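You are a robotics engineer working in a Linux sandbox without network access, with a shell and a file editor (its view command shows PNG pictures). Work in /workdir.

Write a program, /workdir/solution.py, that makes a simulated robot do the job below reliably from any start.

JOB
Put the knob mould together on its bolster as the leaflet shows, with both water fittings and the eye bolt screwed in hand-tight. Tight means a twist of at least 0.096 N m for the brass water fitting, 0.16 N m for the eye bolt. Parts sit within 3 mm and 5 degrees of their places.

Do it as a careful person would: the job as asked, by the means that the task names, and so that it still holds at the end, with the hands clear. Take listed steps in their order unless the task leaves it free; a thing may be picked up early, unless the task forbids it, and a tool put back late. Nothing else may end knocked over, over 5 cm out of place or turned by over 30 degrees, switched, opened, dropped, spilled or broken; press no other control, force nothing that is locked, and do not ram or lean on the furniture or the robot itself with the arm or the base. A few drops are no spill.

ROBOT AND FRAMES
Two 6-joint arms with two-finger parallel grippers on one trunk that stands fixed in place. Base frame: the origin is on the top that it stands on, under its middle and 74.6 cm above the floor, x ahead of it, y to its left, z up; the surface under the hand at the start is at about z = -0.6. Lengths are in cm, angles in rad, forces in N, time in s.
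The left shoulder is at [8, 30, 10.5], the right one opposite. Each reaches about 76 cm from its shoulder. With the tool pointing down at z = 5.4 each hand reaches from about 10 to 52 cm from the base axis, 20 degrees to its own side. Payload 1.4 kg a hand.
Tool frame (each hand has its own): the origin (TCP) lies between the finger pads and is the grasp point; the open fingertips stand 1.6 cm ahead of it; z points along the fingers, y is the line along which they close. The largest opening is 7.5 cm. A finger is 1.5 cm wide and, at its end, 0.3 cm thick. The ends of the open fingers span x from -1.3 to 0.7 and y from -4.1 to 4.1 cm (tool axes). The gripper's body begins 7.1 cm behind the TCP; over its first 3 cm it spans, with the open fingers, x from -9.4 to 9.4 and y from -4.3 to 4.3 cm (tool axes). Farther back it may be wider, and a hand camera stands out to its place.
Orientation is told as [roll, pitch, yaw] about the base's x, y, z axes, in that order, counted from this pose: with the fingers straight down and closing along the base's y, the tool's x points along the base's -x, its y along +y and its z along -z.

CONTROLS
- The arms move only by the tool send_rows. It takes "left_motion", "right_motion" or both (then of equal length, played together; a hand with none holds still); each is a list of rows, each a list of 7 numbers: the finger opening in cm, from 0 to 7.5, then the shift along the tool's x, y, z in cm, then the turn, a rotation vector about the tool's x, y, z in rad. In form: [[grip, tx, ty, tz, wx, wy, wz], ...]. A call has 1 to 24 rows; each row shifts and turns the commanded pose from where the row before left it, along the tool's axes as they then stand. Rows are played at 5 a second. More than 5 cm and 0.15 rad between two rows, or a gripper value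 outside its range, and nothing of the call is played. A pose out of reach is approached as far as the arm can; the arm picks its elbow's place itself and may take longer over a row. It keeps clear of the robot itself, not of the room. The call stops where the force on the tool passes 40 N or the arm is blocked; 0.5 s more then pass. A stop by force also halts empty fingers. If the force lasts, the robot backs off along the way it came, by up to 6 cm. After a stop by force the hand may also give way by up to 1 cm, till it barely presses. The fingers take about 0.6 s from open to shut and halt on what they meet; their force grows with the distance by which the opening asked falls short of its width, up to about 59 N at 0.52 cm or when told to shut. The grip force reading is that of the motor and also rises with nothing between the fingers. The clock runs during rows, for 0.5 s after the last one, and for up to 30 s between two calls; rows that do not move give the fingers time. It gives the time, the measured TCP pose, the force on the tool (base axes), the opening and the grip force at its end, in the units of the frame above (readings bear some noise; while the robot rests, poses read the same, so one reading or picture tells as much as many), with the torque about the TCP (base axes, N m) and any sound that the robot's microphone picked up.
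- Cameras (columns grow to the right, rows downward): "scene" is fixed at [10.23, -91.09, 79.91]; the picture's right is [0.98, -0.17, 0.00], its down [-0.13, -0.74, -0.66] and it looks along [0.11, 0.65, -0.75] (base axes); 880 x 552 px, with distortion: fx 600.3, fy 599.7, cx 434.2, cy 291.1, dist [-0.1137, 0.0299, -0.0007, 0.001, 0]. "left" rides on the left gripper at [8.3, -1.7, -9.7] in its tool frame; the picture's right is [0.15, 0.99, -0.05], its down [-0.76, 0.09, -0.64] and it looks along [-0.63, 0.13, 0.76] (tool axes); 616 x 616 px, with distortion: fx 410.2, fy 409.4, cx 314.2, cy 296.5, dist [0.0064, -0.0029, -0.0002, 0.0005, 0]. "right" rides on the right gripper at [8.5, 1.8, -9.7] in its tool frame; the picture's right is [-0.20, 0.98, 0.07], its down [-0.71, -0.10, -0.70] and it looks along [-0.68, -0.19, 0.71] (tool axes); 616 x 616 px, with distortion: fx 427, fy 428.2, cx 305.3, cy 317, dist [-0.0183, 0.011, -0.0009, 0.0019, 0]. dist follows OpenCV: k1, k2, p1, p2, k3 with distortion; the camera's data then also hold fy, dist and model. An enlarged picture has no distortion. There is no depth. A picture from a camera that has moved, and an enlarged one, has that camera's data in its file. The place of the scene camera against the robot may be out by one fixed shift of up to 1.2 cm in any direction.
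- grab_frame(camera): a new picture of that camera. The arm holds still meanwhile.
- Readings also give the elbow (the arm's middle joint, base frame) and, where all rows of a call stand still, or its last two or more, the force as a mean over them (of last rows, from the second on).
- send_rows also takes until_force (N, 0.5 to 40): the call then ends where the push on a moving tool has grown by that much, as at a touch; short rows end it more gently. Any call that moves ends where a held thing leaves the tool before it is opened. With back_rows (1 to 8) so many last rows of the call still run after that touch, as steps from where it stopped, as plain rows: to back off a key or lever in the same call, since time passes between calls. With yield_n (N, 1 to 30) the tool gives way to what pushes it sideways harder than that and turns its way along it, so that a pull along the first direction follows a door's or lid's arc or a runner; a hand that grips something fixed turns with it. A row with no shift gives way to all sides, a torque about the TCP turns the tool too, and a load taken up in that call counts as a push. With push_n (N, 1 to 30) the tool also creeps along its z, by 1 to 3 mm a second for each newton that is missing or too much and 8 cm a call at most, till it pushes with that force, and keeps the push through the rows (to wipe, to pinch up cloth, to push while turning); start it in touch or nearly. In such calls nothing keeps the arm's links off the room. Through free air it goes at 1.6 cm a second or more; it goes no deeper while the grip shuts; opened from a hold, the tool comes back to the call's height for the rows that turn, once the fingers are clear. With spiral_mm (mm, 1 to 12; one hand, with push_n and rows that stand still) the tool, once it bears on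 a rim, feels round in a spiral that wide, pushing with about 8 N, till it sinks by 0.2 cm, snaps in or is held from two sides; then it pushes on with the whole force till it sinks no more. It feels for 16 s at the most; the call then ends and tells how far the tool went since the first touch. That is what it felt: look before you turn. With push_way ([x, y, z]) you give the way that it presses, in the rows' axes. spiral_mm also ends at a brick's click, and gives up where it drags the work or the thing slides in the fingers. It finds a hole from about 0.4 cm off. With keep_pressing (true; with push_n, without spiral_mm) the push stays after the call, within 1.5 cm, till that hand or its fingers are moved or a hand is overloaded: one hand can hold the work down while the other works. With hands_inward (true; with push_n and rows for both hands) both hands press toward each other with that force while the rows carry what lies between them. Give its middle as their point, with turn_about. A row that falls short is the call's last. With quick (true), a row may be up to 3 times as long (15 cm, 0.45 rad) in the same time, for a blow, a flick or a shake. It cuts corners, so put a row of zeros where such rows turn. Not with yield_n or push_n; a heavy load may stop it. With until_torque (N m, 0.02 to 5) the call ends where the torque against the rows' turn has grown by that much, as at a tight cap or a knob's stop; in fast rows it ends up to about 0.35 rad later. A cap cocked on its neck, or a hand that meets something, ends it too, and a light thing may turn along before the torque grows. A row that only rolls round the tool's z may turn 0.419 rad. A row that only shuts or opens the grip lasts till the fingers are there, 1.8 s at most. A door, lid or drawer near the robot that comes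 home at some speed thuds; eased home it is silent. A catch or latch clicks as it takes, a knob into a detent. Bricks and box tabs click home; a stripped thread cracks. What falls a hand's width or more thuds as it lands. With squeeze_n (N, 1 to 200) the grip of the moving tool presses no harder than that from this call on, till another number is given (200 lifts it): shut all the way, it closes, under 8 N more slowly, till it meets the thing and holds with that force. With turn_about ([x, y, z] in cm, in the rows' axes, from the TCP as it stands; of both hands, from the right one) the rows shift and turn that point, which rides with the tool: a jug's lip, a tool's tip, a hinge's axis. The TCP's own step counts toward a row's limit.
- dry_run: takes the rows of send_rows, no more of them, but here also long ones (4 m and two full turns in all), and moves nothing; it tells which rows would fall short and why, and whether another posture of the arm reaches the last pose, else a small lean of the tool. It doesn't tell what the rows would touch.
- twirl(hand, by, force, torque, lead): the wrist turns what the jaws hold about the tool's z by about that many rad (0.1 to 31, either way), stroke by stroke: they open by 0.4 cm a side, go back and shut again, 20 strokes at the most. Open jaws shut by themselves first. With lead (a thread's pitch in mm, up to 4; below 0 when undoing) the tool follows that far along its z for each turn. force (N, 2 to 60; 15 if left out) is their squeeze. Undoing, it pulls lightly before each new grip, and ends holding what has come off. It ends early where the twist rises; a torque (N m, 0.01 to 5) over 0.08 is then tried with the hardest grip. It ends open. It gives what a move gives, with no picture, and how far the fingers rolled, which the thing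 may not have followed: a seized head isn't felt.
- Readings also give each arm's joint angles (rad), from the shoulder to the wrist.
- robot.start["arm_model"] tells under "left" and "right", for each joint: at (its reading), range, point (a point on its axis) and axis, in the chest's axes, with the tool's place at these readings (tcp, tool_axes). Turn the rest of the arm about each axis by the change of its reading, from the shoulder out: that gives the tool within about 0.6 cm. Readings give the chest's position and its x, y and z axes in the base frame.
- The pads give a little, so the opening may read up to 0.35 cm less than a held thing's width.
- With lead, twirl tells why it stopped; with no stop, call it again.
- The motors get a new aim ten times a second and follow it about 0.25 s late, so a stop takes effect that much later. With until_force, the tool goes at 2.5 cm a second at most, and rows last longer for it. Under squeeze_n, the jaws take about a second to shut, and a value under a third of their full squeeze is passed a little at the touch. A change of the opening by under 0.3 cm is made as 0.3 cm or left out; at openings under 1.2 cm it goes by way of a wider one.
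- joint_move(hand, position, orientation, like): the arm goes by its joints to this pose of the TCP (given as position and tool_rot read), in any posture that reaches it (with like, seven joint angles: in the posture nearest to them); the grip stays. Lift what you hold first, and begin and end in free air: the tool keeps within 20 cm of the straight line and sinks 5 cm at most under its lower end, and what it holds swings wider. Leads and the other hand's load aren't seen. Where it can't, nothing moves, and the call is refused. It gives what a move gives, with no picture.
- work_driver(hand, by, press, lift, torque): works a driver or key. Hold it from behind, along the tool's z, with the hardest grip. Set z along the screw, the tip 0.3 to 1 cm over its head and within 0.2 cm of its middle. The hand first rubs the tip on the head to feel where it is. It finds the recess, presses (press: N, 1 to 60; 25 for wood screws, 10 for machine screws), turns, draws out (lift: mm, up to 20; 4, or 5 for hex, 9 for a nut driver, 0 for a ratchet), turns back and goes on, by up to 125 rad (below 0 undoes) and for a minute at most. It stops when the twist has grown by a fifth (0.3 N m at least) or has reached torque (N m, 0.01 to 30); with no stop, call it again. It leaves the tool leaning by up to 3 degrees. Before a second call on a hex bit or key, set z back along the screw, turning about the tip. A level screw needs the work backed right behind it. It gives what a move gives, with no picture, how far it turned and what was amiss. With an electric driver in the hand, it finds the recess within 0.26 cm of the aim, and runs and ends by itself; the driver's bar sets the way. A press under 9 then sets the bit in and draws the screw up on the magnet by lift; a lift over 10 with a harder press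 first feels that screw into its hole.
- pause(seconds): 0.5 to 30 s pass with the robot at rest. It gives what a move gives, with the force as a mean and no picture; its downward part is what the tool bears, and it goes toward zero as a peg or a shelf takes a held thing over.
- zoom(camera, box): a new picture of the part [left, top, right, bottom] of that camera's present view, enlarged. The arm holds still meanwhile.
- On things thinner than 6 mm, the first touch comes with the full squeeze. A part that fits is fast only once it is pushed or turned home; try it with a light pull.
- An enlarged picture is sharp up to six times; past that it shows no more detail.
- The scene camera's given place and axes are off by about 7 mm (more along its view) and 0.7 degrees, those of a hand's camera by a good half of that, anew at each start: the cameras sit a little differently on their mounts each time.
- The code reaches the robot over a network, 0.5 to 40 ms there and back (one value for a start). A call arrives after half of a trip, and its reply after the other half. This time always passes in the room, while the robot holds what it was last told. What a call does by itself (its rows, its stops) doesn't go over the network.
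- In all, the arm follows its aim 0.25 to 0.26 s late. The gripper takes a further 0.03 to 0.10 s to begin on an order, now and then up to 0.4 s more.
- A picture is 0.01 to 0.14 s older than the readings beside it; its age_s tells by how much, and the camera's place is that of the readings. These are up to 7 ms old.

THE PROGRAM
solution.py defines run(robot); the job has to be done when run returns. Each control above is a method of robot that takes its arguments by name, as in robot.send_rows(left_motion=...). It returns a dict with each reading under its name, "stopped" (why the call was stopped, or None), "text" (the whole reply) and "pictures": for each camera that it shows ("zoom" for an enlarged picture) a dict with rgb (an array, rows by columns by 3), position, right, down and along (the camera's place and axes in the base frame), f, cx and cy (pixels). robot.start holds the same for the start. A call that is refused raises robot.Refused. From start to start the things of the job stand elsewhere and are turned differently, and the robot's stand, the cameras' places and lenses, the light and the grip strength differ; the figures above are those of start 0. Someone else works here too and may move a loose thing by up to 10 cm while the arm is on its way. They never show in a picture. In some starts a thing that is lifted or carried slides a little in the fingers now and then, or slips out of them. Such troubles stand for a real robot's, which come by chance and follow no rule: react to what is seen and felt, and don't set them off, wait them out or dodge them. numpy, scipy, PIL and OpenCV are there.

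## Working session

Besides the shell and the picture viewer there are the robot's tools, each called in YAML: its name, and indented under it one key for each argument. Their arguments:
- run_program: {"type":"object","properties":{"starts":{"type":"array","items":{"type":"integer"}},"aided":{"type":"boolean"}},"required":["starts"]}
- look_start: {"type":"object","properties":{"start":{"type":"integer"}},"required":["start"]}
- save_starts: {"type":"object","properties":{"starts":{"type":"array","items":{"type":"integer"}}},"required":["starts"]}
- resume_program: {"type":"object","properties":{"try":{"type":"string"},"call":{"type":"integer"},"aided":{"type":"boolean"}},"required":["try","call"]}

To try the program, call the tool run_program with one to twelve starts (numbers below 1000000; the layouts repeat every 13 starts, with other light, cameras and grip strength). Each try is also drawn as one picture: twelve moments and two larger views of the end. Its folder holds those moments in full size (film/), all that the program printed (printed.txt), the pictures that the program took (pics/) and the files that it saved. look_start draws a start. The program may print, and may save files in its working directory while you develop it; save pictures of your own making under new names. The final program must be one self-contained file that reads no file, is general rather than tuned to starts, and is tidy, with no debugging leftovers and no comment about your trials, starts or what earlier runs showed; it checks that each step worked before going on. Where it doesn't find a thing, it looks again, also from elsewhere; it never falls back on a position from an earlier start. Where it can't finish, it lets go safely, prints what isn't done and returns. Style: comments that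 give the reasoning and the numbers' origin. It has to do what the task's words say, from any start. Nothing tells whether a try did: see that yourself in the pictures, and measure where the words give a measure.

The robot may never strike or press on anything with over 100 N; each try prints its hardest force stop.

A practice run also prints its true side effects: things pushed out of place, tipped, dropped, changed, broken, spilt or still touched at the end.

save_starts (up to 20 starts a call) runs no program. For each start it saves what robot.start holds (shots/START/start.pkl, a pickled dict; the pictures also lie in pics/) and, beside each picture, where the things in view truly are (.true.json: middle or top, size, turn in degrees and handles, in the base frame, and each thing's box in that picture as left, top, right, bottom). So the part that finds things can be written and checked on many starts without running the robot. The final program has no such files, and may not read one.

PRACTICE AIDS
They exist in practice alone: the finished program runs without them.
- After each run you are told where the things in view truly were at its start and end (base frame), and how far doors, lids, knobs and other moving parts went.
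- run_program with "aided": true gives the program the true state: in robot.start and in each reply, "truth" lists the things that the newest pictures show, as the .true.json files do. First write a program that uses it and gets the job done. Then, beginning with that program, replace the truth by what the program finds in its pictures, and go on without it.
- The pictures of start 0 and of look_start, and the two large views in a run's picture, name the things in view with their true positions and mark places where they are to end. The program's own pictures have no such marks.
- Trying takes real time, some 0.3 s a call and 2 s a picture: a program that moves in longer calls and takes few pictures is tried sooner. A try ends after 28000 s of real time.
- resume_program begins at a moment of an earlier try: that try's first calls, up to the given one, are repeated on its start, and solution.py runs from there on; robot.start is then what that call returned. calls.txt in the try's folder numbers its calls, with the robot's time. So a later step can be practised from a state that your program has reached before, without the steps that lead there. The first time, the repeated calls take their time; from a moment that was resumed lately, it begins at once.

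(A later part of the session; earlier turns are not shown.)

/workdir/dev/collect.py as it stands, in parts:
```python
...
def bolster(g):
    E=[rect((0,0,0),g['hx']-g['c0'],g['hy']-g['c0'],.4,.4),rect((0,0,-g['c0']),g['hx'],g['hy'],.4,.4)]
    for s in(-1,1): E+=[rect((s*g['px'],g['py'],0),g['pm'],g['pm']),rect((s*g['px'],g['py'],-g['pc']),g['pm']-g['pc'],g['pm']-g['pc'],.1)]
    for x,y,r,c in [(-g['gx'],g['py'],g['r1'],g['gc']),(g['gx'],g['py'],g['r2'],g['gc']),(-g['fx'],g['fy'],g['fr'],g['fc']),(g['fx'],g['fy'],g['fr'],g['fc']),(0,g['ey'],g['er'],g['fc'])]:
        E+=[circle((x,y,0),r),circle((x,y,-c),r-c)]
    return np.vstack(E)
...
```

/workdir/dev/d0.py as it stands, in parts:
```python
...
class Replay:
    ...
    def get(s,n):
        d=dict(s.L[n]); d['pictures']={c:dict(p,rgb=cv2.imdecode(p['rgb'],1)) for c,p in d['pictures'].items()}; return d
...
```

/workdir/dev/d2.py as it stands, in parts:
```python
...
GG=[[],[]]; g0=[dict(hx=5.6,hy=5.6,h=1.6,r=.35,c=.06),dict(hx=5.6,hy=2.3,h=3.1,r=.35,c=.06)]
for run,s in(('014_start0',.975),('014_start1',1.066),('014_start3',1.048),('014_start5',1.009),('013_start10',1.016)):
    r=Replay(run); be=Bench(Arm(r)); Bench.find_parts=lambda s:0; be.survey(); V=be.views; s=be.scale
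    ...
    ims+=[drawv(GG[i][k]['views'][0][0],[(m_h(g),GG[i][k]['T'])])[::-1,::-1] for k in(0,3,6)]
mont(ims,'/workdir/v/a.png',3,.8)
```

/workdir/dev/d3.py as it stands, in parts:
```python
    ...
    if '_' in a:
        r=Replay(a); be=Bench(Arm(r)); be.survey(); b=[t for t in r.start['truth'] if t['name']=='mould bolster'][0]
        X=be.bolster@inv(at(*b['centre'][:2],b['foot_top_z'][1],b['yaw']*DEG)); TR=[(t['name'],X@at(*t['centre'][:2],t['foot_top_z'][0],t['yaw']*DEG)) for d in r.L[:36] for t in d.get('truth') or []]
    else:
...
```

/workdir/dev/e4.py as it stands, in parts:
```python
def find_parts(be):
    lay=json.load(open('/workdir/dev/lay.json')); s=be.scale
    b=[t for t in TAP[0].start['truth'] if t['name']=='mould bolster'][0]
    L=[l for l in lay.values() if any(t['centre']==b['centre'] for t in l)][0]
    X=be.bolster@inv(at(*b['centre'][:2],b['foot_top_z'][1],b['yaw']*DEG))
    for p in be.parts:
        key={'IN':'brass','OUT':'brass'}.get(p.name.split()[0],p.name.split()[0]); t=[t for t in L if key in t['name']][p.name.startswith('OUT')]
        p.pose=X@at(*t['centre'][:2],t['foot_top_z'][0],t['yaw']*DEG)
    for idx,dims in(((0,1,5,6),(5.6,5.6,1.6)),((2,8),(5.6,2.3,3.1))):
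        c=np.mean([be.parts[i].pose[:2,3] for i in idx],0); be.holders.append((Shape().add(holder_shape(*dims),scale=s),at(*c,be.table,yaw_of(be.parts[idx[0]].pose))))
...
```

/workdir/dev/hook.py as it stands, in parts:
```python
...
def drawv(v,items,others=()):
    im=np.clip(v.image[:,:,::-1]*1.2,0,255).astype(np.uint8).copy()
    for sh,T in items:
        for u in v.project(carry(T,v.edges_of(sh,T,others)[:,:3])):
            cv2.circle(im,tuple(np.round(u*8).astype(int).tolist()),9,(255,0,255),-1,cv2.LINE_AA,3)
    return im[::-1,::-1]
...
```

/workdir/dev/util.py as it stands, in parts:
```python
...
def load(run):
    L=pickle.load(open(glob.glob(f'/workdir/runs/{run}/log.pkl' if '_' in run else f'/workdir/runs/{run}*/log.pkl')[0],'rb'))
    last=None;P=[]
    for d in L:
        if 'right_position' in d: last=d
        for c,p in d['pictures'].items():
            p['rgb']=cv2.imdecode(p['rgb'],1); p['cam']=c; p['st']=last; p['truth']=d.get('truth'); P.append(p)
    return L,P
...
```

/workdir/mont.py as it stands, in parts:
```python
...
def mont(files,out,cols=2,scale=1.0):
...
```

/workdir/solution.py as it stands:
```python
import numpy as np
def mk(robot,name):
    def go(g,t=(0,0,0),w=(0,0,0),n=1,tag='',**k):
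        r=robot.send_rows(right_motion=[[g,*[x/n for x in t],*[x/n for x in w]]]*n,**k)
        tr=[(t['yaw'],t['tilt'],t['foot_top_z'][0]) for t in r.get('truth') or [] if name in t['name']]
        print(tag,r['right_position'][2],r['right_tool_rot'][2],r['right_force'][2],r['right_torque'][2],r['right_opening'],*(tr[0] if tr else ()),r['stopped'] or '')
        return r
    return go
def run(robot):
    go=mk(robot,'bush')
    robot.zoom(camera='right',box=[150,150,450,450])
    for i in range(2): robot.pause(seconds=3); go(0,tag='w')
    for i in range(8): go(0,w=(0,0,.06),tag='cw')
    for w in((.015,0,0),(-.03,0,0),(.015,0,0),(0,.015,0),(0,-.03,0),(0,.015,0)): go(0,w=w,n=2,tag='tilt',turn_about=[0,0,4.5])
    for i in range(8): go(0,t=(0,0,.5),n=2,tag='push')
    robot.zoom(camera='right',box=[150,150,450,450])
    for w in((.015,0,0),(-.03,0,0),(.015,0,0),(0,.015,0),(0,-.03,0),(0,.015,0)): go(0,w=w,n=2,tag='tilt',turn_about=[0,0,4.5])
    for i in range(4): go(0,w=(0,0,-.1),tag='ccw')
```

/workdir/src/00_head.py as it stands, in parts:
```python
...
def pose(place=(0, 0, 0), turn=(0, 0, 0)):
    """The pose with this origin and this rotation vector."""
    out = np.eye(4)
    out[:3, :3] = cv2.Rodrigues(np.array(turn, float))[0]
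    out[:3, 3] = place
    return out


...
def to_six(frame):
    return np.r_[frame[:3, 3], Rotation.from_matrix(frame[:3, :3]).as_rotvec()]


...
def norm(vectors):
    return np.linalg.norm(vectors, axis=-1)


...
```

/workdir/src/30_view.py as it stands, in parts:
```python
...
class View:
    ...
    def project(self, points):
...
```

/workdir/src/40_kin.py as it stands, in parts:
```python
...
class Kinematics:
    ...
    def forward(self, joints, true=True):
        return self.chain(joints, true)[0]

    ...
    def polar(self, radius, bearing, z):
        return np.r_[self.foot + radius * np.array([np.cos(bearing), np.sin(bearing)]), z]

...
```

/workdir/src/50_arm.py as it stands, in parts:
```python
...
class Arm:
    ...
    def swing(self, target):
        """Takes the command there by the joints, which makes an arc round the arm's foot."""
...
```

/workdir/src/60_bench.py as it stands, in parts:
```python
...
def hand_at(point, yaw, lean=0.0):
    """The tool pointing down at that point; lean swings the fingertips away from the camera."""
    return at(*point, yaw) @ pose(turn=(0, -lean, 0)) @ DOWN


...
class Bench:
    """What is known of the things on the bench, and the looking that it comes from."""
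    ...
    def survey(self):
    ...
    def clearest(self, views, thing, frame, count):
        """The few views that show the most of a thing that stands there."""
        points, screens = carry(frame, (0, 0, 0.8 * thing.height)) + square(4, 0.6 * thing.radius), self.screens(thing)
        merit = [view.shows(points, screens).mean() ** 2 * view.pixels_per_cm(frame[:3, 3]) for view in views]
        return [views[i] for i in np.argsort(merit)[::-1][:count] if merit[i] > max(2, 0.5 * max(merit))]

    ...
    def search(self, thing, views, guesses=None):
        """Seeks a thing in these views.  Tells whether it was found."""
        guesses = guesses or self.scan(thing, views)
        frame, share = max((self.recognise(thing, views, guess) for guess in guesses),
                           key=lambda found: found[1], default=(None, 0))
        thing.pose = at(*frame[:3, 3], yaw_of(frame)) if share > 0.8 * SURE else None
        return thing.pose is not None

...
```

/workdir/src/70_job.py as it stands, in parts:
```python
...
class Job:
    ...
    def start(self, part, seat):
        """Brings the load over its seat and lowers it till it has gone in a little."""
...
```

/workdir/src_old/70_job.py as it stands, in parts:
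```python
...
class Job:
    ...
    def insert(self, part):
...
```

```bash
cd /workdir/dev; python - <<'E'
import pickle,collections,re
for run in ('014_start0','014_start1','014_start3','014_start5'):
    L=pickle.load(open(f'/workdir/runs/{run}/log.pkl','rb'))
    for n,d in enumerate(L):
        if 'out of reach' in d.get('text',''):
            print(run,n,d['stopped'],[l[:250] for l in d['text'].split('\n') if 'reach' in l],d['right_joint angles'],{k:v for k,v in d['args'].items() if k!='right_motion'},len(d['args']['right_motion']))
print(L[0]['arm_model']['right']['range'])
E
cat > /tmp/t.py <<'E'
import sys; sys.path.insert(0,'/workdir/dev')
from d3 import *
r=Replay('014_start5'); be=Bench(Arm(r)); be.survey()
h=be.holders[0]; print(to_six(h.pose),be.table)
b=[t for t in r.start['truth'] if t['name']=='mould bolster'][0]
X=be.bolster@inv(at(*b['centre'][:2],b['foot_top_z'][1],b['yaw']*DEG)); TR=[(t['name'],X@at(*t['centre'][:2],t['foot_top_z'][0],t['yaw']*DEG)) for d in r.L[:36] for t in d.get('truth') or []]
print({(n,tuple(to_six(t).round(2))) for n,t in TR if 'brass' in n or 'pillar' in n})
V=be.clearest(be.views,h,h.pose,3)
print([be.views.index(v) for v in V],[to_six(fit([v],h.shape,h.pose,[0.6, 0.6, 0.3, 0.005, 0.005, 0.15],.9)[0]).round(2) for v in V])
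ims=[]
for v in V:
    u=v.project(h.pose[:3,3]).astype(int); im=drawv(v,[(h.shape,h.pose)]+[(h.parts[2].shape,h.pose@at(*s[:2],.7)) for s in h.slots]); u=np.clip(u,150,466)
    ims.append(cv2.resize(im[u[1]-150:u[1]+150,u[0]-150:u[0]+150][::-1,::-1],None,fx=1.6,fy=1.6))
mont(ims,'/workdir/v/a.png',3,1)
E
python /tmp/t.py
```

```text
014_start0 32 None ["right hand out of reach, approached as far as the arm can: row 5 (row 5: the arm would meet the robot's body; short by 0.7 cm and 0.052 rad)"] [-0.072, -0.291, 0.0, 2.328, 1.103, 1.574, -0.009] {} 5
014_start0 65 None ["right hand out of reach, approached as far as the arm can: row 18 (row 18: the arm would meet the robot's body; short by 0.0 cm and 0.052 rad)"] [0.438, -0.237, 0.0, 2.342, 1.018, 1.511, -0.103] {} 24
014_start0 74 None ["right hand out of reach, approached as far as the arm can: row 18 (row 18: the arm would meet the robot's body; short by 0.1 cm and 0.122 rad)"] [0.461, -0.264, 0.0, 2.328, 1.038, 1.538, -0.089] {} 24
014_start0 76 None ["right hand out of reach, approached as far as the arm can: row 1 (row 1: the arm would meet the robot's body; short by 0.3 cm and 0.07 rad)"] [0.461, -0.264, 0.0, 2.328, 1.038, 1.538, -0.089] {} 2
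014_start0 77 None ["right hand out of reach, approached as far as the arm can: row 1 (row 1: the arm would meet the robot's body; short by 0.2 cm and 0.07 rad)"] [0.461, -0.264, 0.0, 2.328, 1.038, 1.538, -0.089] {} 2
014_start0 82 None ["right hand out of reach, approached as far as the arm can: row 1 (row 1: the arm would meet the robot's body; short by 0.1 cm and 0.105 rad)"] [0.485, -0.255, 0.0, 2.34, 1.023, 1.531, -0.208] {'until_torque': 0.08, 'squeeze_n': 15} 18
014_start0 101 None ["right hand out of reach, approached as far as the arm can: row 12 (row 12: the arm would meet the robot's body; short by 0.0 cm and 0.122 rad)"] [0.476, -0.25, 0.0, 2.337, 1.028, 1.531, -0.201] {'until_torque': 0.08, 'squeeze_n': 15} 24
014_start0 120 None ["right hand out of reach, approached as far as the arm can: row 12 (row 12: the arm would meet the robot's body; short by 0.0 cm and 0.122 rad)"] [0.476, -0.257, 0.0, 2.339, 1.023, 1.532, -0.199] {'until_torque': 0.08, 'squeeze_n': 15} 24
014_start0 139 None ["right hand out of reach, approached as far as the arm can: row 12 (row 12: the arm would meet the robot's body; short by 0.0 cm and 0.122 rad)"] [0.475, -0.25, 0.0, 2.342, 1.018, 1.539, -0.164] {'until_torque': 0.08, 'squeeze_n': 15} 24
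014_start0 280 None ["right hand out of reach, approached as far as the arm can: row 17 (row 17: the arm would meet the robot's body; short by 0.1 cm and 0.122 rad)"] [-0.26, -0.281, 0.0, 2.37, 1.033, 1.527, 0.031] {} 24
014_start0 282 None ["right hand out of reach, approached as far as the arm can: row 1 (row 1: the arm would meet the robot's body; short by 0.2 cm and 0.105 rad)"] [-0.26, -0.281, 0.0, 2.37, 1.033, 1.529, 0.031] {} 2
014_start0 283 None ["right hand out of reach, approached as far as the arm can: row 1 (row 1: the arm would meet the robot's body; short by 0.2 cm and 0.105 rad)"] [-0.26, -0.281, 0.0, 2.37, 1.033, 1.529, 0.031] {} 2
014_start0 284 None ["right hand out of reach, approached as far as the arm can: row 1 (row 1: the arm would meet the robot's body; short by 0.2 cm and 0.105 rad)"] [-0.26, -0.281, 0.0, 2.37, 1.033, 1.529, 0.031] {} 2
014_start0 285 None ["right hand out of reach, approached as far as the arm can: row 1 (row 1: the arm would meet the robot's body; short by 0.2 cm and 0.105 rad)"] [-0.26, -0.281, 0.0, 2.37, 1.033, 1.529, 0.031] {} 2
014_start0 286 None ["right hand out of reach, approached as far as the arm can: row 1 (row 1: the arm would meet the robot's body; short by 0.2 cm and 0.105 rad)"] [-0.26, -0.281, 0.0, 2.37, 1.033, 1.529, 0.031] {} 2
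014_start0 287 None ["right hand out of reach, approached as far as the arm can: row 1 (row 1: the arm would meet the robot's body; short by 0.2 cm and 0.105 rad)"] [-0.26, -0.281, 0.0, 2.37, 1.033, 1.529, 0.031] {} 2
014_start0 288 None ["right hand out of reach, approached as far as the arm can: row 1 (row 1: the arm would meet the robot's body; short by 0.1 cm and 0.105 rad)"] [-0.26, -0.281, 0.0, 2.37, 1.033, 1.529, 0.031] {} 2
014_start0 294 None ["right hand out of reach, approached as far as the arm can: row 17 (row 17: the arm would meet the robot's body; short by 0.1 cm and 0.105 rad)"] [-0.255, -0.288, 0.0, 2.368, 1.037, 1.524, 0.024] {} 24
014_start0 296 None ["right hand out of reach, approached as far as the arm can: row 1 (row 1: the arm would meet the robot's body; short by 0.1 cm and 0.105 rad)"] [-0.255, -0.288, 0.0, 2.37, 1.035, 1.522, 0.024] {} 4
014_start0 297 None ["right hand out of reach, approached as far as the arm can: row 1 (row 1: the arm would meet the robot's body; short by 0.1 cm and 0.105 rad)"] [-0.255, -0.288, 0.0, 2.37, 1.035, 1.522, 0.024] {} 4
014_start0 298 None ["right hand out of reach, approached as far as the arm can: row 1 (row 1: the arm would meet the robot's body; short by 0.1 cm and 0.105 rad)"] [-0.255, -0.288, 0.0, 2.37, 1.035, 1.522, 0.024] {} 4
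014_start0 299 None ["right hand out of reach, approached as far as the arm can: row 1 (row 1: the arm would meet the robot's body; short by 0.1 cm and 0.105 rad)"] [-0.255, -0.288, 0.0, 2.37, 1.035, 1.522, 0.024] {} 4
014_start0 300 None ["right hand out of reach, approached as far as the arm can: row 1 (row 1: the arm would meet the robot's body; short by 0.1 cm and 0.105 rad)"] [-0.255, -0.288, 0.0, 2.37, 1.035, 1.522, 0.024] {} 4
014_start0 301 None ["right hand out of reach, approached as far as the arm can: row 1 (row 1: the arm would meet the robot's body; short by 0.1 cm and 0.105 rad)"] [-0.255, -0.288, 0.0, 2.37, 1.035, 1.522, 0.024] {} 4
014_start0 302 None ["right hand out of reach, approached as far as the arm can: row 1 (row 1: the arm would meet the robot's body; short by 0.1 cm and 0.105 rad)"] [-0.255, -0.288, 0.0, 2.37, 1.035, 1.522, 0.024] {} 4
014_start0 308 None ["right hand out of reach, approached as far as the arm can: row 17 (row 17: the arm would meet the robot's body; short by 0.1 cm and 0.122 rad)"] [-0.243, -0.3, 0.0, 2.367, 1.04, 1.534, 0.037] {} 24
014_start0 318 None ["right hand out of reach, approached as far as the arm can: row 17 (row 17: the arm would meet the robot's body; short by 0.0 cm and 0.087 rad)"] [-0.272, -0.304, 0.0, 2.381, 1.038, 1.532, 0.061] {} 24
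014_start0 320 None ["right hand out of reach, approached as far as the arm can: row 1 (row 1: the arm would meet the robot's body; short by 0.0 cm and 0.087 rad)"] [-0.267, -0.3, 0.0, 2.381, 1.037, 1.532, 0.051] {} 2
014_start0 321 None ["right hand out of reach, approached as far as the arm can: row 1 (row 1: the arm would meet the robot's body; short by 0.1 cm and 0.087 rad)"] [-0.267, -0.3, 0.0, 2.381, 1.037, 1.532, 0.051] {} 2
014_start0 322 None ["right hand out of reach, approached as far as the arm can: row 1 (row 1: the arm would meet the robot's body; short by 0.1 cm and 0.087 rad)"] [-0.267, -0.3, 0.0, 2.381, 1.037, 1.532, 0.051] {} 2
014_start0 323 None ["right hand out of reach, approached as far as the arm can: row 1 (row 1: the arm would meet the robot's body; short by 0.1 cm and 0.087 rad)"] [-0.267, -0.3, 0.0, 2.381, 1.037, 1.532, 0.051] {} 2
014_start0 324 None ["right hand out of reach, approached as far as the arm can: row 1 (row 1: the arm would meet the robot's body; short by 0.1 cm and 0.087 rad)"] [-0.267, -0.3, 0.0, 2.381, 1.037, 1.532, 0.051] {} 2
014_start0 325 None ["right hand out of reach, approached as far as the arm can: row 1 (row 1: the arm would meet the robot's body; short by 0.1 cm and 0.087 rad)"] [-0.267, -0.3, 0.0, 2.381, 1.037, 1.532, 0.051] {} 2
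014_start0 326 None ["right hand out of reach, approached as far as the arm can: row 1 (row 1: the arm would meet the robot's body; short by 0.1 cm and 0.087 rad)"] [-0.267, -0.3, 0.0, 2.381, 1.037, 1.532, 0.051] {} 2
014_start0 328 None ["right hand out of reach, approached as far as the arm can: row 1 (row 1: the arm would meet the robot's body; short by 0.3 cm and 0.0 rad)"] [-0.265, -0.304, 0.0, 2.381, 1.037, 1.532, 0.051] {} 1
014_start0 332 None ["right hand out of reach, approached as far as the arm can: row 17 (row 17: the arm would meet the robot's body; short by 0.1 cm and 0.122 rad)"] [-0.26, -0.309, 0.0, 2.384, 1.038, 1.529, 0.056] {} 24
014_start0 334 None ["right hand out of reach, approached as far as the arm can: row 1 (row 1: the arm would meet the robot's body; short by 0.0 cm and 0.087 rad)"] [-0.26, -0.309, 0.0, 2.384, 1.038, 1.529, 0.056] {} 4
014_start0 335 None ["right hand out of reach, approached as far as the arm can: row 1 (row 1: the arm would meet the robot's body; short by 0.0 cm and 0.087 rad)"] [-0.26, -0.309, 0.0, 2.384, 1.038, 1.529, 0.056] {} 4
014_start0 336 None ["right hand out of reach, approached as far as the arm can: row 1 (row 1: the arm would meet the robot's body; short by 0.0 cm and 0.087 rad)"] [-0.26, -0.309, 0.0, 2.384, 1.038, 1.529, 0.056] {} 4
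014_start0 337 None ["right hand out of reach, approached as far as the arm can: row 1 (row 1: the arm would meet the robot's body; short by 0.0 cm and 0.087 rad)"] [-0.26, -0.309, 0.0, 2.384, 1.038, 1.529, 0.056] {} 4
014_start0 338 None ["right hand out of reach, approached as far as the arm can: row 1 (row 1: the arm would meet the robot's body; short by 0.1 cm and 0.087 rad)"] [-0.26, -0.309, 0.0, 2.384, 1.038, 1.529, 0.056] {} 4
014_start0 339 None ["right hand out of reach, approached as far as the arm can: row 1 (row 1: the arm would meet the robot's body; short by 0.0 cm and 0.087 rad)"] [-0.26, -0.309, 0.0, 2.384, 1.038, 1.529, 0.056] {} 4
014_start0 340 None ["right hand out of reach, approached as far as the arm can: row 1 (row 1: the arm would meet the robot's body; short by 0.1 cm and 0.087 rad)"] [-0.26, -0.309, 0.0, 2.384, 1.038, 1.529, 0.056] {} 4
014_start0 346 None ["right hand out of reach, approached as far as the arm can: row 17 (row 17: the arm would meet the robot's body; short by 0.1 cm and 0.122 rad)"] [-0.241, -0.318, 0.0, 2.381, 1.042, 1.541, 0.063] {} 24
014_start0 355 None ["right hand out of reach, approached as far as the arm can: row 17 (row 17: the arm would meet the robot's body; short by 0.0 cm and 0.07 rad)"] [-0.265, -0.305, 0.0, 2.384, 1.033, 1.529, 0.058] {} 24
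014_start0 357 None ["right hand out of reach, approached as far as the arm can: row 1 (row 1: the arm would meet the robot's body; short by 0.0 cm and 0.087 rad)"] [-0.262, -0.302, 0.0, 2.382, 1.033, 1.529, 0.049] {} 2
014_start0 358 None ["right hand out of reach, approached as far as the arm can: row 1 (row 1: the arm would meet the robot's body; short by 0.0 cm and 0.087 rad)"] [-0.262, -0.302, 0.0, 2.382, 1.033, 1.529, 0.049] {} 2
014_start0 359 None ["right hand out of reach, approached as far as the arm can: row 1 (row 1: the arm would meet the robot's body; short by 0.1 cm and 0.087 rad)"] [-0.262, -0.302, 0.0, 2.382, 1.033, 1.529, 0.049] {} 2
014_start0 360 None ["right hand out of reach, approached as far as the arm can: row 1 (row 1: the arm would meet the robot's body; short by 0.1 cm and 0.087 rad)"] [-0.262, -0.302, 0.0, 2.382, 1.033, 1.529, 0.049] {} 2
014_start0 361 None ["right hand out of reach, approached as far as the arm can: row 1 (row 1: the arm would meet the robot's body; short by 0.1 cm and 0.087 rad)"] [-0.262, -0.302, 0.0, 2.382, 1.033, 1.529, 0.049] {} 2
014_start0 362 None ["right hand out of reach, approached as far as the arm can: row 1 (row 1: the arm would meet the robot's body; short by 0.1 cm and 0.087 rad)"] [-0.262, -0.302, 0.0, 2.382, 1.033, 1.529, 0.049] {} 2
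014_start0 363 None ["right hand out of reach, approached as far as the arm can: row 1 (row 1: the arm would meet the robot's body; short by 0.1 cm and 0.087 rad)"] [-0.262, -0.302, 0.0, 2.382, 1.033, 1.529, 0.049] {} 2
014_start0 369 None ["right hand out of reach, approached as far as the arm can: row 17 (row 17: the arm would meet the robot's body; short by 0.1 cm and 0.122 rad)"] [-0.251, -0.314, 0.0, 2.374, 1.047, 1.539, 0.051] {} 24
014_start0 371 None ["right hand out of reach, approached as far as the arm can: row 1 (row 1: the arm would meet the robot's body; short by 0.1 cm and 0.122 rad)"] [-0.251, -0.314, 0.0, 2.374, 1.047, 1.539, 0.051] {} 3
014_start0 372 None ["right hand out of reach, approached as far as the arm can: row 1 (row 1: the arm would meet the robot's body; short by 0.2 cm and 0.122 rad)"] [-0.251, -0.314, 0.0, 2.374, 1.047, 1.539, 0.051] {} 3
014_start0 373 None ["right hand out of reach, approached as far as the arm can: row 1 (row 1: the arm would meet the robot's body; short by 0.1 cm and 0.122 rad)"] [-0.251, -0.314, 0.0, 2.374, 1.047, 1.539, 0.051] {} 3
014_start0 374 None ["right hand out of reach, approached as far as the arm can: row 1 (row 1: the arm would meet the robot's body; short by 0.1 cm and 0.122 rad)"] [-0.251, -0.314, 0.0, 2.374, 1.047, 1.539, 0.051] {} 3
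014_start0 375 None ["right hand out of reach, approached as far as the arm can: row 1 (row 1: the arm would meet the robot's body; short by 0.2 cm and 0.122 rad)"] [-0.251, -0.314, 0.0, 2.374, 1.047, 1.539, 0.051] {} 3
014_start0 376 None ["right hand out of reach, approached as far as the arm can: row 1 (row 1: the arm would meet the robot's body; short by 0.1 cm and 0.122 rad)"] [-0.251, -0.314, 0.0, 2.374, 1.047, 1.539, 0.051] {} 3
014_start0 377 None ["right hand out of reach, approached as far as the arm can: row 1 (row 1: the arm would meet the robot's body; short by 0.1 cm and 0.122 rad)"] [-0.251, -0.314, 0.0, 2.374, 1.047, 1.539, 0.051] {} 3
014_start0 379 None ["right hand out of reach, approached as far as the arm can: row 1 (row 1: the arm would meet the robot's body; short by 0.3 cm and 0.0 rad)"] [-0.246, -0.312, 0.0, 2.372, 1.045, 1.546, 0.045] {} 1
014_start0 383 None ["right hand out of reach, approached as far as the arm can: row 17 (row 17: the arm would meet the robot's body; short by 0.1 cm and 0.122 rad)"] [-0.241, -0.305, 0.0, 2.37, 1.052, 1.539, 0.056] {} 24
014_start0 393 None ["right hand out of reach, approached as far as the arm can: row 17 (row 17: the arm would meet the robot's body; short by 0.0 cm and 0.087 rad)"] [-0.257, -0.309, 0.0, 2.388, 1.033, 1.543, 0.072] {} 24
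014_start0 395 None ["right hand out of reach, approached as far as the arm can: row 1 (row 1: the arm would meet the robot's body; short by 0.1 cm and 0.087 rad)"] [-0.257, -0.309, 0.0, 2.388, 1.033, 1.543, 0.066] {} 2
014_start0 396 None ["right hand out of reach, approached as far as the arm can: row 1 (row 1: the arm would meet the robot's body; short by 0.1 cm and 0.087 rad)"] [-0.257, -0.309, 0.0, 2.388, 1.033, 1.543, 0.066] {} 2
014_start0 397 None ["right hand out of reach, approached as far as the arm can: row 1 (row 1: the arm would meet the robot's body; short by 0.1 cm and 0.087 rad)"] [-0.257, -0.309, 0.0, 2.388, 1.033, 1.543, 0.066] {} 2
014_start0 398 None ["right hand out of reach, approached as far as the arm can: row 1 (row 1: the arm would meet the robot's body; short by 0.1 cm and 0.087 rad)"] [-0.257, -0.309, 0.0, 2.388, 1.033, 1.543, 0.066] {} 2
014_start0 399 None ["right hand out of reach, approached as far as the arm can: row 1 (row 1: the arm would meet the robot's body; short by 0.1 cm and 0.087 rad)"] [-0.257, -0.309, 0.0, 2.388, 1.033, 1.543, 0.066] {} 2
014_start0 400 None ["right hand out of reach, approached as far as the arm can: row 1 (row 1: the arm would meet the robot's body; short by 0.1 cm and 0.087 rad)"] [-0.257, -0.309, 0.0, 2.388, 1.033, 1.543, 0.066] {} 2
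014_start0 401 None ["right hand out of reach, approached as far as the arm can: row 1 (row 1: the arm would meet the robot's body; short by 0.1 cm and 0.087 rad)"] [-0.257, -0.309, 0.0, 2.388, 1.033, 1.543, 0.066] {} 2
014_start0 407 None ["right hand out of reach, approached as far as the arm can: row 17 (row 17: the arm would meet the robot's body; short by 0.1 cm and 0.122 rad)"] [-0.244, -0.318, 0.0, 2.379, 1.045, 1.539, 0.058] {} 24
014_start0 409 None ["right hand out of reach, approached as far as the arm can: row 1 (row 1: the arm would meet the robot's body; short by 0.1 cm and 0.087 rad)"] [-0.244, -0.318, 0.0, 2.379, 1.045, 1.539, 0.058] {} 4
014_start0 410 None ["right hand out of reach, approached as far as the arm can: row 1 (row 1: the arm would meet the robot's body; short by 0.1 cm and 0.087 rad)"] [-0.244, -0.318, 0.0, 2.379, 1.045, 1.539, 0.058] {} 4
014_start0 411 None ["right hand out of reach, approached as far as the arm can: row 1 (row 1: the arm would meet the robot's body; short by 0.1 cm and 0.087 rad)"] [-0.244, -0.318, 0.0, 2.379, 1.045, 1.539, 0.058] {} 4
014_start0 412 None ["right hand out of reach, approached as far as the arm can: row 1 (row 1: the arm would meet the robot's body; short by 0.1 cm and 0.087 rad)"] [-0.244, -0.318, 0.0, 2.379, 1.045, 1.539, 0.058] {} 4
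014_start0 413 None ["right hand out of reach, approached as far as the arm can: row 1 (row 1: the arm would meet the robot's body; short by 0.1 cm and 0.087 rad)"] [-0.244, -0.318, 0.0, 2.379, 1.045, 1.539, 0.058] {} 4
014_start0 414 None ["right hand out of reach, approached as far as the arm can: row 1 (row 1: the arm would meet the robot's body; short by 0.1 cm and 0.087 rad)"] [-0.244, -0.318, 0.0, 2.379, 1.045, 1.539, 0.058] {} 4
014_start0 415 None ["right hand out of reach, approached as far as the arm can: row 1 (row 1: the arm would meet the robot's body; short by 0.1 cm and 0.087 rad)"] [-0.244, -0.318, 0.0, 2.379, 1.045, 1.539, 0.058] {} 4
014_start0 421 None ["right hand out of reach, approached as far as the arm can: row 17 (row 17: the arm would meet the robot's body; short by 0.0 cm and 0.122 rad)"] [-0.239, -0.326, 0.0, 2.375, 1.051, 1.545, 0.056] {} 24
014_start0 431 None ["right hand out of reach, approached as far as the arm can: row 17 (row 17: the arm would meet the robot's body; short by 0.0 cm and 0.052 rad)"] [-0.253, -0.295, 0.0, 2.382, 1.031, 1.534, 0.058] {} 24
014_start0 433 None ["right hand out of reach, approached as far as the arm can: row 1 (row 1: the arm would meet the robot's body; short by 0.1 cm and 0.087 rad)"] [-0.253, -0.293, 0.0, 2.382, 1.031, 1.534, 0.058] {} 2
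014_start0 434 None ["right hand out of reach, approached as far as the arm can: row 1 (row 1: the arm would meet the robot's body; short by 0.0 cm and 0.087 rad)"] [-0.253, -0.293, 0.0, 2.382, 1.031, 1.534, 0.058] {} 2
014_start0 435 None ["right hand out of reach, approached as far as the arm can: row 1 (row 1: the arm would meet the robot's body; short by 0.0 cm and 0.087 rad)"] [-0.253, -0.293, 0.0, 2.382, 1.031, 1.534, 0.058] {} 2
014_start0 436 None ["right hand out of reach, approached as far as the arm can: row 1 (row 1: the arm would meet the robot's body; short by 0.0 cm and 0.087 rad)"] [-0.253, -0.293, 0.0, 2.382, 1.031, 1.534, 0.058] {} 2
014_start0 437 None ["right hand out of reach, approached as far as the arm can: row 1 (row 1: the arm would meet the robot's body; short by 0.1 cm and 0.087 rad)"] [-0.253, -0.293, 0.0, 2.382, 1.031, 1.534, 0.058] {} 2
014_start0 438 None ["right hand out of reach, approached as far as the arm can: row 1 (row 1: the arm would meet the robot's body; short by 0.1 cm and 0.087 rad)"] [-0.253, -0.293, 0.0, 2.382, 1.031, 1.534, 0.058] {} 2
014_start0 439 None ["right hand out of reach, approached as far as the arm can: row 1 (row 1: the arm would meet the robot's body; short by 0.1 cm and 0.087 rad)"] [-0.253, -0.293, 0.0, 2.382, 1.031, 1.534, 0.058] {} 2
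014_start0 445 None ["right hand out of reach, approached as far as the arm can: row 17 (row 17: the arm would meet the robot's body; short by 0.0 cm and 0.122 rad)"] [-0.257, -0.305, 0.0, 2.377, 1.045, 1.538, 0.051] {} 24
014_start0 447 None ["right hand out of reach, approached as far as the arm can: row 1 (row 1: the arm would meet the robot's body; short by 0.1 cm and 0.087 rad)"] [-0.257, -0.305, 0.0, 2.377, 1.045, 1.538, 0.051] {} 4
014_start0 448 None ["right hand out of reach, approached as far as the arm can: row 1 (row 1: the arm would meet the robot's body; short by 0.1 cm and 0.087 rad)"] [-0.257, -0.305, 0.0, 2.377, 1.045, 1.538, 0.051] {} 4
014_start0 449 None ["right hand out of reach, approached as far as the arm can: row 1 (row 1: the arm would meet the robot's body; short by 0.1 cm and 0.087 rad)"] [-0.257, -0.305, 0.0, 2.377, 1.045, 1.538, 0.051] {} 4
014_start0 450 None ["right hand out of reach, approached as far as the arm can: row 1 (row 1: the arm would meet the robot's body; short by 0.1 cm and 0.087 rad)"] [-0.257, -0.305, 0.0, 2.377, 1.045, 1.538, 0.051] {} 4
014_start0 451 None ["right hand out of reach, approached as far as the arm can: row 1 (row 1: the arm would meet the robot's body; short by 0.1 cm and 0.087 rad)"] [-0.257, -0.305, 0.0, 2.377, 1.045, 1.538, 0.051] {} 4
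014_start0 452 None ["right hand out of reach, approached as far as the arm can: row 1 (row 1: the arm would meet the robot's body; short by 0.1 cm and 0.087 rad)"] [-0.257, -0.305, 0.0, 2.377, 1.045, 1.538, 0.051] {} 4
014_start0 453 None ["right hand out of reach, approached as far as the arm can: row 1 (row 1: the arm would meet the robot's body; short by 0.1 cm and 0.087 rad)"] [-0.257, -0.305, 0.0, 2.377, 1.045, 1.538, 0.051] {} 4
014_start1 258 None ["right hand out of reach, approached as far as the arm can: row 12 (row 12: the arm would meet the robot's body; short by 0.0 cm and 0.07 rad)"] [0.278, -0.239, 0.0, 2.339, 1.025, 1.567, -0.182] {'until_torque': 0.08, 'squeeze_n': 15} 24
014_start1 277 None ["right hand out of reach, approached as far as the arm can: row 12 (row 12: the arm would meet the robot's body; short by 0.0 cm and 0.122 rad)"] [0.271, -0.234, 0.0, 2.332, 1.028, 1.566, -0.169] {'until_torque': 0.08, 'squeeze_n': 15} 24
014_start1 290 None ["right hand out of reach, approached as far as the arm can: row 9 (row 9: the arm would meet the robot's body; short by 0.0 cm and 0.07 rad)"] [0.286, -0.241, 0.0, 2.34, 1.021, 1.571, -0.199] {'until_torque': 0.08, 'squeeze_n': 15} 24
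014_start1 309 None ["right hand out of reach, approached as far as the arm can: row 11 (row 11: the arm would meet the robot's body; short by 0.0 cm and 0.087 rad)"] [0.298, -0.244, 0.0, 2.344, 1.021, 1.569, -0.251] {'until_torque': 0.08, 'squeeze_n': 15} 24
014_start1 328 None ["right hand out of reach, approached as far as the arm can: row 12 (row 12: the arm would meet the robot's body; short by 0.0 cm and 0.122 rad)"] [0.272, -0.246, 0.0, 2.342, 1.025, 1.559, -0.22] {'until_torque': 0.08, 'squeeze_n': 15} 24
014_start1 347 None ["right hand out of reach, approached as far as the arm can: row 12 (row 12: the arm would meet the robot's body; short by 0.0 cm and 0.087 rad)"] [0.265, -0.248, 0.0, 2.34, 1.019, 1.567, -0.157] {'until_torque': 0.08, 'squeeze_n': 15} 24
014_start1 380 None ["right hand out of reach, approached as far as the arm can: row 4 (row 4: the arm would meet the robot's body; short by 0.1 cm and 0.087 rad)"] [0.272, -0.25, 0.0, 2.346, 1.012, 1.566, -0.169] {'until_torque': 0.08, 'squeeze_n': 15} 19
014_start1 430 None ["right hand out of reach, approached as far as the arm can: row 5 (row 5: the arm would meet the robot's body; short by 0.0 cm and 0.122 rad)"] [0.269, -0.241, 0.0, 2.344, 1.014, 1.557, -0.19] {'until_torque': 0.08, 'squeeze_n': 15} 20
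[[-2.58309, 3.01942], [-1.53589, 2.05949], [0.0, 0.0], [0.03491, 3.05433], [-1.53589, 1.53589], [0.03491, 3.10669], [-2.05949, 2.05949]]
LOCATE thick pillar LOCATE IN water fitting LOCATE OUT water fitting [25.364 -5.87  -0.356  0.     0.    -0.023] -0.2696797837498064
{('brass water fitting', (np.float64(22.84), np.float64(-2.63), np.float64(0.48), np.float64(-0.0), np.float64(-0.0), np.float64(-1.59))), ('brass water fitting', (np.float64(28.94), np.float64(-2.75), np.float64(0.48), np.float64(-0.0), np.float64(-0.0), np.float64(-1.59))), ('thick guide pillar', (np.float64(22.72), np.float64(-8.63), np.float64(0.08), np.float64(-0.0), np.float64(-0.0), np.float64(-1.59))), ('thin guide pillar', (np.float64(28.72), np.float64(-8.85), np.float64(0.08), np.float64(-0.0), np.float64(-0.0), np.float64(-1.59)))}
[6, 7, 5] [array([25.96, -5.89, -0.33, -0.  , -0.01, -0.02]), array([25.9 , -5.81, -0.25,  0.  , -0.  , -0.03]), array([25.83, -5.69, -0.34, -0.  , -0.  , -0.02])]
```

View /workdir/v/a.png

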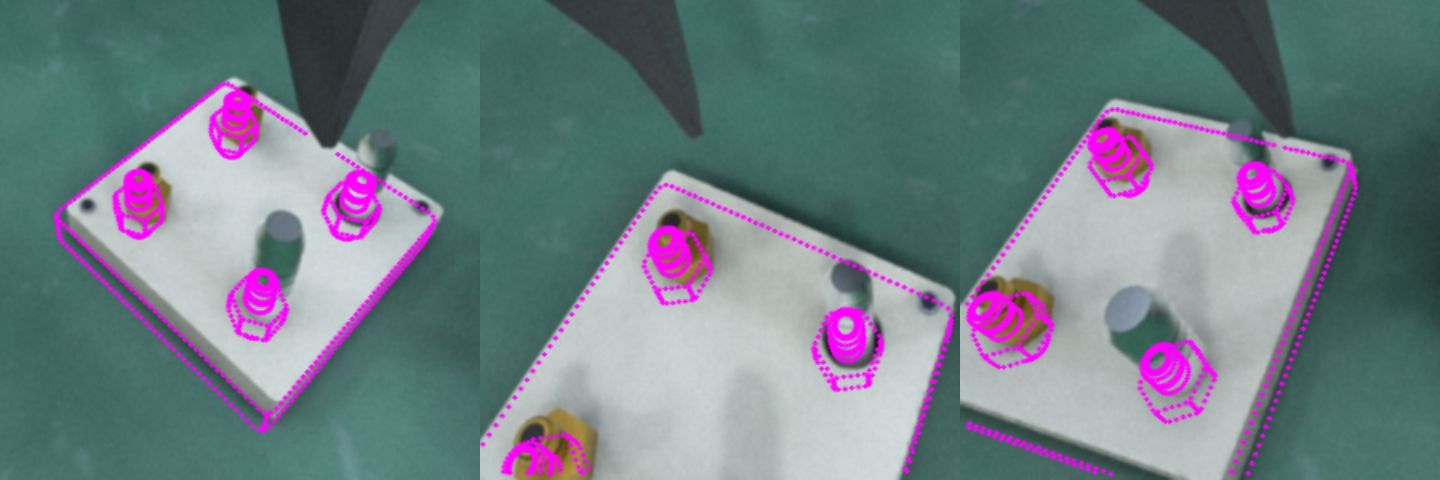

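```bash
cd /workdir; cat > dev/x1.py <<'E'
def run(robot):
    import re
    arm=Arm(robot); k=arm.kin
    arm.swing(hand_at(k.polar(22,0,12),0))
    now=k.forward(arm.aim,False); f=open('dev.txt','w')
    print(k.foot,k.points[:2],file=f)
    for bearing,z,turn,lean in [(0,z,t,0) for z in (2,5,8,12,16) for t in (-1.5,-.9,-.6,-.3,0,.1,.3,.6,.9,1.5)]+[(b,5,.1,0) for b in (-1.5,-.8,.8,1.2,1.5)]+[(0,5,.1,l) for l in (.2,.4,.6)]:
        fr=[now]+[hand_at(k.polar(r,bearing,z),bearing+turn,lean) for r in np.r_[24,18.5+10*lean-.4*np.arange(23)]]
        r=robot.dry_run(right_motion=[[7.5,*to_six(inv(a)@b).tolist()] for a,b in zip(fr,fr[1:])])
        m=re.search(r'row (\d+): ([^;]*)',r['text'])
        print(bearing,z,turn,lean,m and ('%.1f'%(18.5+10*lean-.4*(int(m[1])-2)),m[2][-12:]),file=f)
    print(r['text'][:300],file=f)
E
cat src/*.py dev/x1.py > solution.py; python - <<'E'
import json,numpy as np
lay=json.load(open('/workdir/dev/lay.json'))
for k,L in lay.items():
    b=[t for t in L if t['name']=='mould bolster'][0]; c=np.array(b['centre'][:2]); a=np.radians(b['yaw']); R=np.array([[np.cos(a),-np.sin(a)],[np.sin(a),np.cos(a)]])
    foot=np.array([6,-30]); print(k,c,b['yaw'],[round(np.linalg.norm(c+R@p-foot),1) for p in ((-5,-5.2),(5,-5.2),(0,5.2),(-5.8,0),(5.8,0))],sorted((round(np.linalg.norm(np.array(t['centre'][:2])-foot),1),t['name'][:8]) for t in L)[:2])
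E
```

```text
3 [ 33.2 -28.6] -110.0 [np.float64(25.3), np.float64(20.7), np.float64(32.1), np.float64(30.0), np.float64(25.5)] [(np.float64(21.5), 'cavity p'), (np.float64(24.2), 'thick gu')]
10 [ 34.5 -22.5] -88.0 [np.float64(26.2), np.float64(23.6), np.float64(34.6), np.float64(31.3), np.float64(28.8)] [(np.float64(18.5), 'cavity p'), (np.float64(29.5), 'mould bo')]
7 [ 28.1 -30.5] -102.0 [np.float64(18.9), np.float64(16.5), np.float64(27.2), np.float64(23.9), np.float64(21.8)] [(np.float64(20.7), 'cavity p'), (np.float64(22.1), 'mould bo')]
5 [ 32.7 -26.6] -98.0 [np.float64(24.0), np.float64(20.9), np.float64(32.0), np.float64(29.0), np.float64(26.0)] [(np.float64(19.6), 'cavity p'), (np.float64(26.9), 'mould bo')]
4 [ 28.1 -23.1] -88.0 [np.float64(20.4), np.float64(17.2), np.float64(28.2), np.float64(25.3), np.float64(22.3)] [(np.float64(23.2), 'mould bo'), (np.float64(23.8), 'cavity p')]
9 [ 34.1 -22.9] -80.0 [np.float64(24.8), np.float64(23.9), np.float64(34.2), np.float64(30.0), np.float64(29.1)] [(np.float64(13.3), 'cavity p'), (np.float64(29.0), 'mould bo')]
0 [ 25.6 -28.5] -92.0 [np.float64(16.0), np.float64(14.6), np.float64(24.8), np.float64(21.1), np.float64(19.9)] [(np.float64(18.7), 'cavity p'), (np.float64(19.7), 'mould bo')]
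1 [ 27.3 -21.1] -89.0 [np.float64(21.1), np.float64(16.6), np.float64(28.0), np.float64(25.8), np.float64(21.6)] [(np.float64(20.6), 'cavity p'), (np.float64(23.1), 'mould bo')]
2 [ 28.2 -22.4] -85.0 [np.float64(20.5), np.float64(17.6), np.float64(28.5), np.float64(25.5), np.float64(22.8)] [(np.float64(18.5), 'cavity p'), (np.float64(23.5), 'mould bo')]
11 [ 33.  -18.3] -84.0 [np.float64(26.7), np.float64(23.2), np.float64(34.4), np.float64(31.7), np.float64(28.2)] [(np.float64(22.9), 'cavity p'), (np.float64(29.4), 'mould bo')]
12 [ 26.9 -26.7] -98.0 [np.float64(18.7), np.float64(15.1), np.float64(26.2), np.float64(23.5), np.float64(20.2)] [(np.float64(19.8), 'cavity p'), (np.float64(21.2), 'mould bo')]
6 [ 31.6 -18.9] -60.0 [np.float64(22.6), np.float64(24.0), np.float64(33.1), np.float64(27.8), np.float64(29.1)] [(np.float64(19.7), 'cavity p'), (np.float64(24.1), 'sprue bu')]
```

run_program:
  starts: [0]
  aided: true

```text
start 0: the program ran to its end; ended at 2 s after 59 calls; force stops 0; side effects: none; picture: runs/019_start0/film.png
truly, at the start (base frame, cm): thick guide pillar middle [24.6, -10.4, 2.8], turned -93.0 degrees; round knob core middle [33.1, -11.0, 1.2], turned -67.0 degrees; oblong cap core middle [32.7, -5.7, 1.2], turned -13.0 degrees; cavity plate middle [14.7, -46.6, 0.8], turned -108.0 degrees; sprue bush middle [25.4, -42.3, 1.9], turned -93.0 degrees; locating ring middle [27.5, -60.2, 0.0], turned -118.0 degrees; brass water fitting middle [24.9, -4.5, 1.7], turned -93.0 degrees; eye bolt middle [25.1, -47.8, 3.8], turned -93.0 degrees; crate middle [39.3, 27.3, 2.7], turned -4.0 degrees; leaflet middle [52.1, -35.6, 11.8], turned -72.0 degrees; mould bolster middle [25.6, -28.5, 1.1], turned -92.0 degrees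; crate middle [69.4, 20.1, 5.8], turned -91.0 degrees
truly, at the end (base frame, cm): thick guide pillar middle [24.6, -10.4, 2.8], turned -93.0 degrees; thin guide pillar middle [18.7, -10.0, 2.5], turned -93.0 degrees; cavity plate middle [14.7, -46.6, 0.8], turned -108.0 degrees; sprue bush middle [25.4, -42.3, 1.9], turned -93.0 degrees; locating ring middle [27.5, -60.2, 0.0], turned -118.0 degrees; brass water fitting middle [19.1, -4.2, 1.7], turned -93.0 degrees; eye bolt middle [25.1, -47.8, 3.8], turned -93.0 degrees; crate middle [39.3, 27.3, 2.7], turned -4.0 degrees; mould bolster middle [25.6, -28.5, 1.1], turned -92.0 degrees; leaflet middle [52.1, -35.6, 11.8], turned -72.0 degrees; crate middle [69.4, 20.1, 5.8], turned -91.0 degrees
```

```bash
cd /workdir; cat runs/019_start0/dev.txt | sed "s/, \"robot's body\")//; s/('//; s/'//" | tr '\n' '|'
```

```text
[  6. -30.] [[  6.   -30.     6.41]| [  8.   -29.99  10.5 ]]|0 2 -1.5 0 12.5|0 2 -0.9 0 10.5|0 2 -0.6 0 None|0 2 -0.3 0 12.5|0 2 0 0 15.7|0 2 0.1 0 16.1|0 2 0.3 0 15.7|0 2 0.6 0 14.5|0 2 0.9 0 10.9|0 2 1.5 0 12.1|0 5 -1.5 0 12.5|0 5 -0.9 0 10.5|0 5 -0.6 0 None|0 5 -0.3 0 10.5|0 5 0 0 14.9|0 5 0.1 0 15.3|0 5 0.3 0 14.9|0 5 0.6 0 13.3|0 5 0.9 0 10.5|0 5 1.5 0 12.5|0 8 -1.5 0 11.7|0 8 -0.9 0 10.1|0 8 -0.6 0 None|0 8 -0.3 0 None|0 8 0 0 12.1|0 8 0.1 0 12.5|0 8 0.3 0 12.1|0 8 0.6 0 10.9|0 8 0.9 0 10.1|0 8 1.5 0 11.3|0 12 -1.5 0 10.5|0 12 -0.9 0 9.7|0 12 -0.6 0 None|0 12 -0.3 0 None|0 12 0 0 None|0 12 0.1 0 None|0 12 0.3 0 None|0 12 0.6 0 None|0 12 0.9 0 9.7|0 12 1.5 0 10.1|0 16 -1.5 0 14.9, 'he shoulder)')|0 16 -0.9 0 12.9, 'he shoulder)')|0 16 -0.6 0 12.5, 'he shoulder)')|0 16 -0.3 0 11.7, 'he shoulder)')|0 16 0 0 11.7, 'he shoulder)')|0 16 0.1 0 11.7, 'he shoulder)')|0 16 0.3 0 11.7, 'he shoulder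)')|0 16 0.6 0 12.5, 'he shoulder)')|0 16 0.9 0 12.9, 'he shoulder)')|0 16 1.5 0 14.9, 'he shoulder)')|-1.5 5 0.1 0 15.3|-0.8 5 0.1 0 15.3|0.8 5 0.1 0 15.3|1.2 5 0.1 0 15.3|1.5 5 0.1 0 18.9|0 5 0.1 0.2 17.7|0 5 0.1 0.4 20.1|0 5 0.1 0.6 20.9|right hand would fall short: row 11, 12, 13, 14, 15, 16, 17, 18, 19, 20, 21, 22, 23, 24 (row 11: the arm would meet the robots body; short by 0.5 cm and 0.0 rad; no clear posture reaches the last pose from here)|
```

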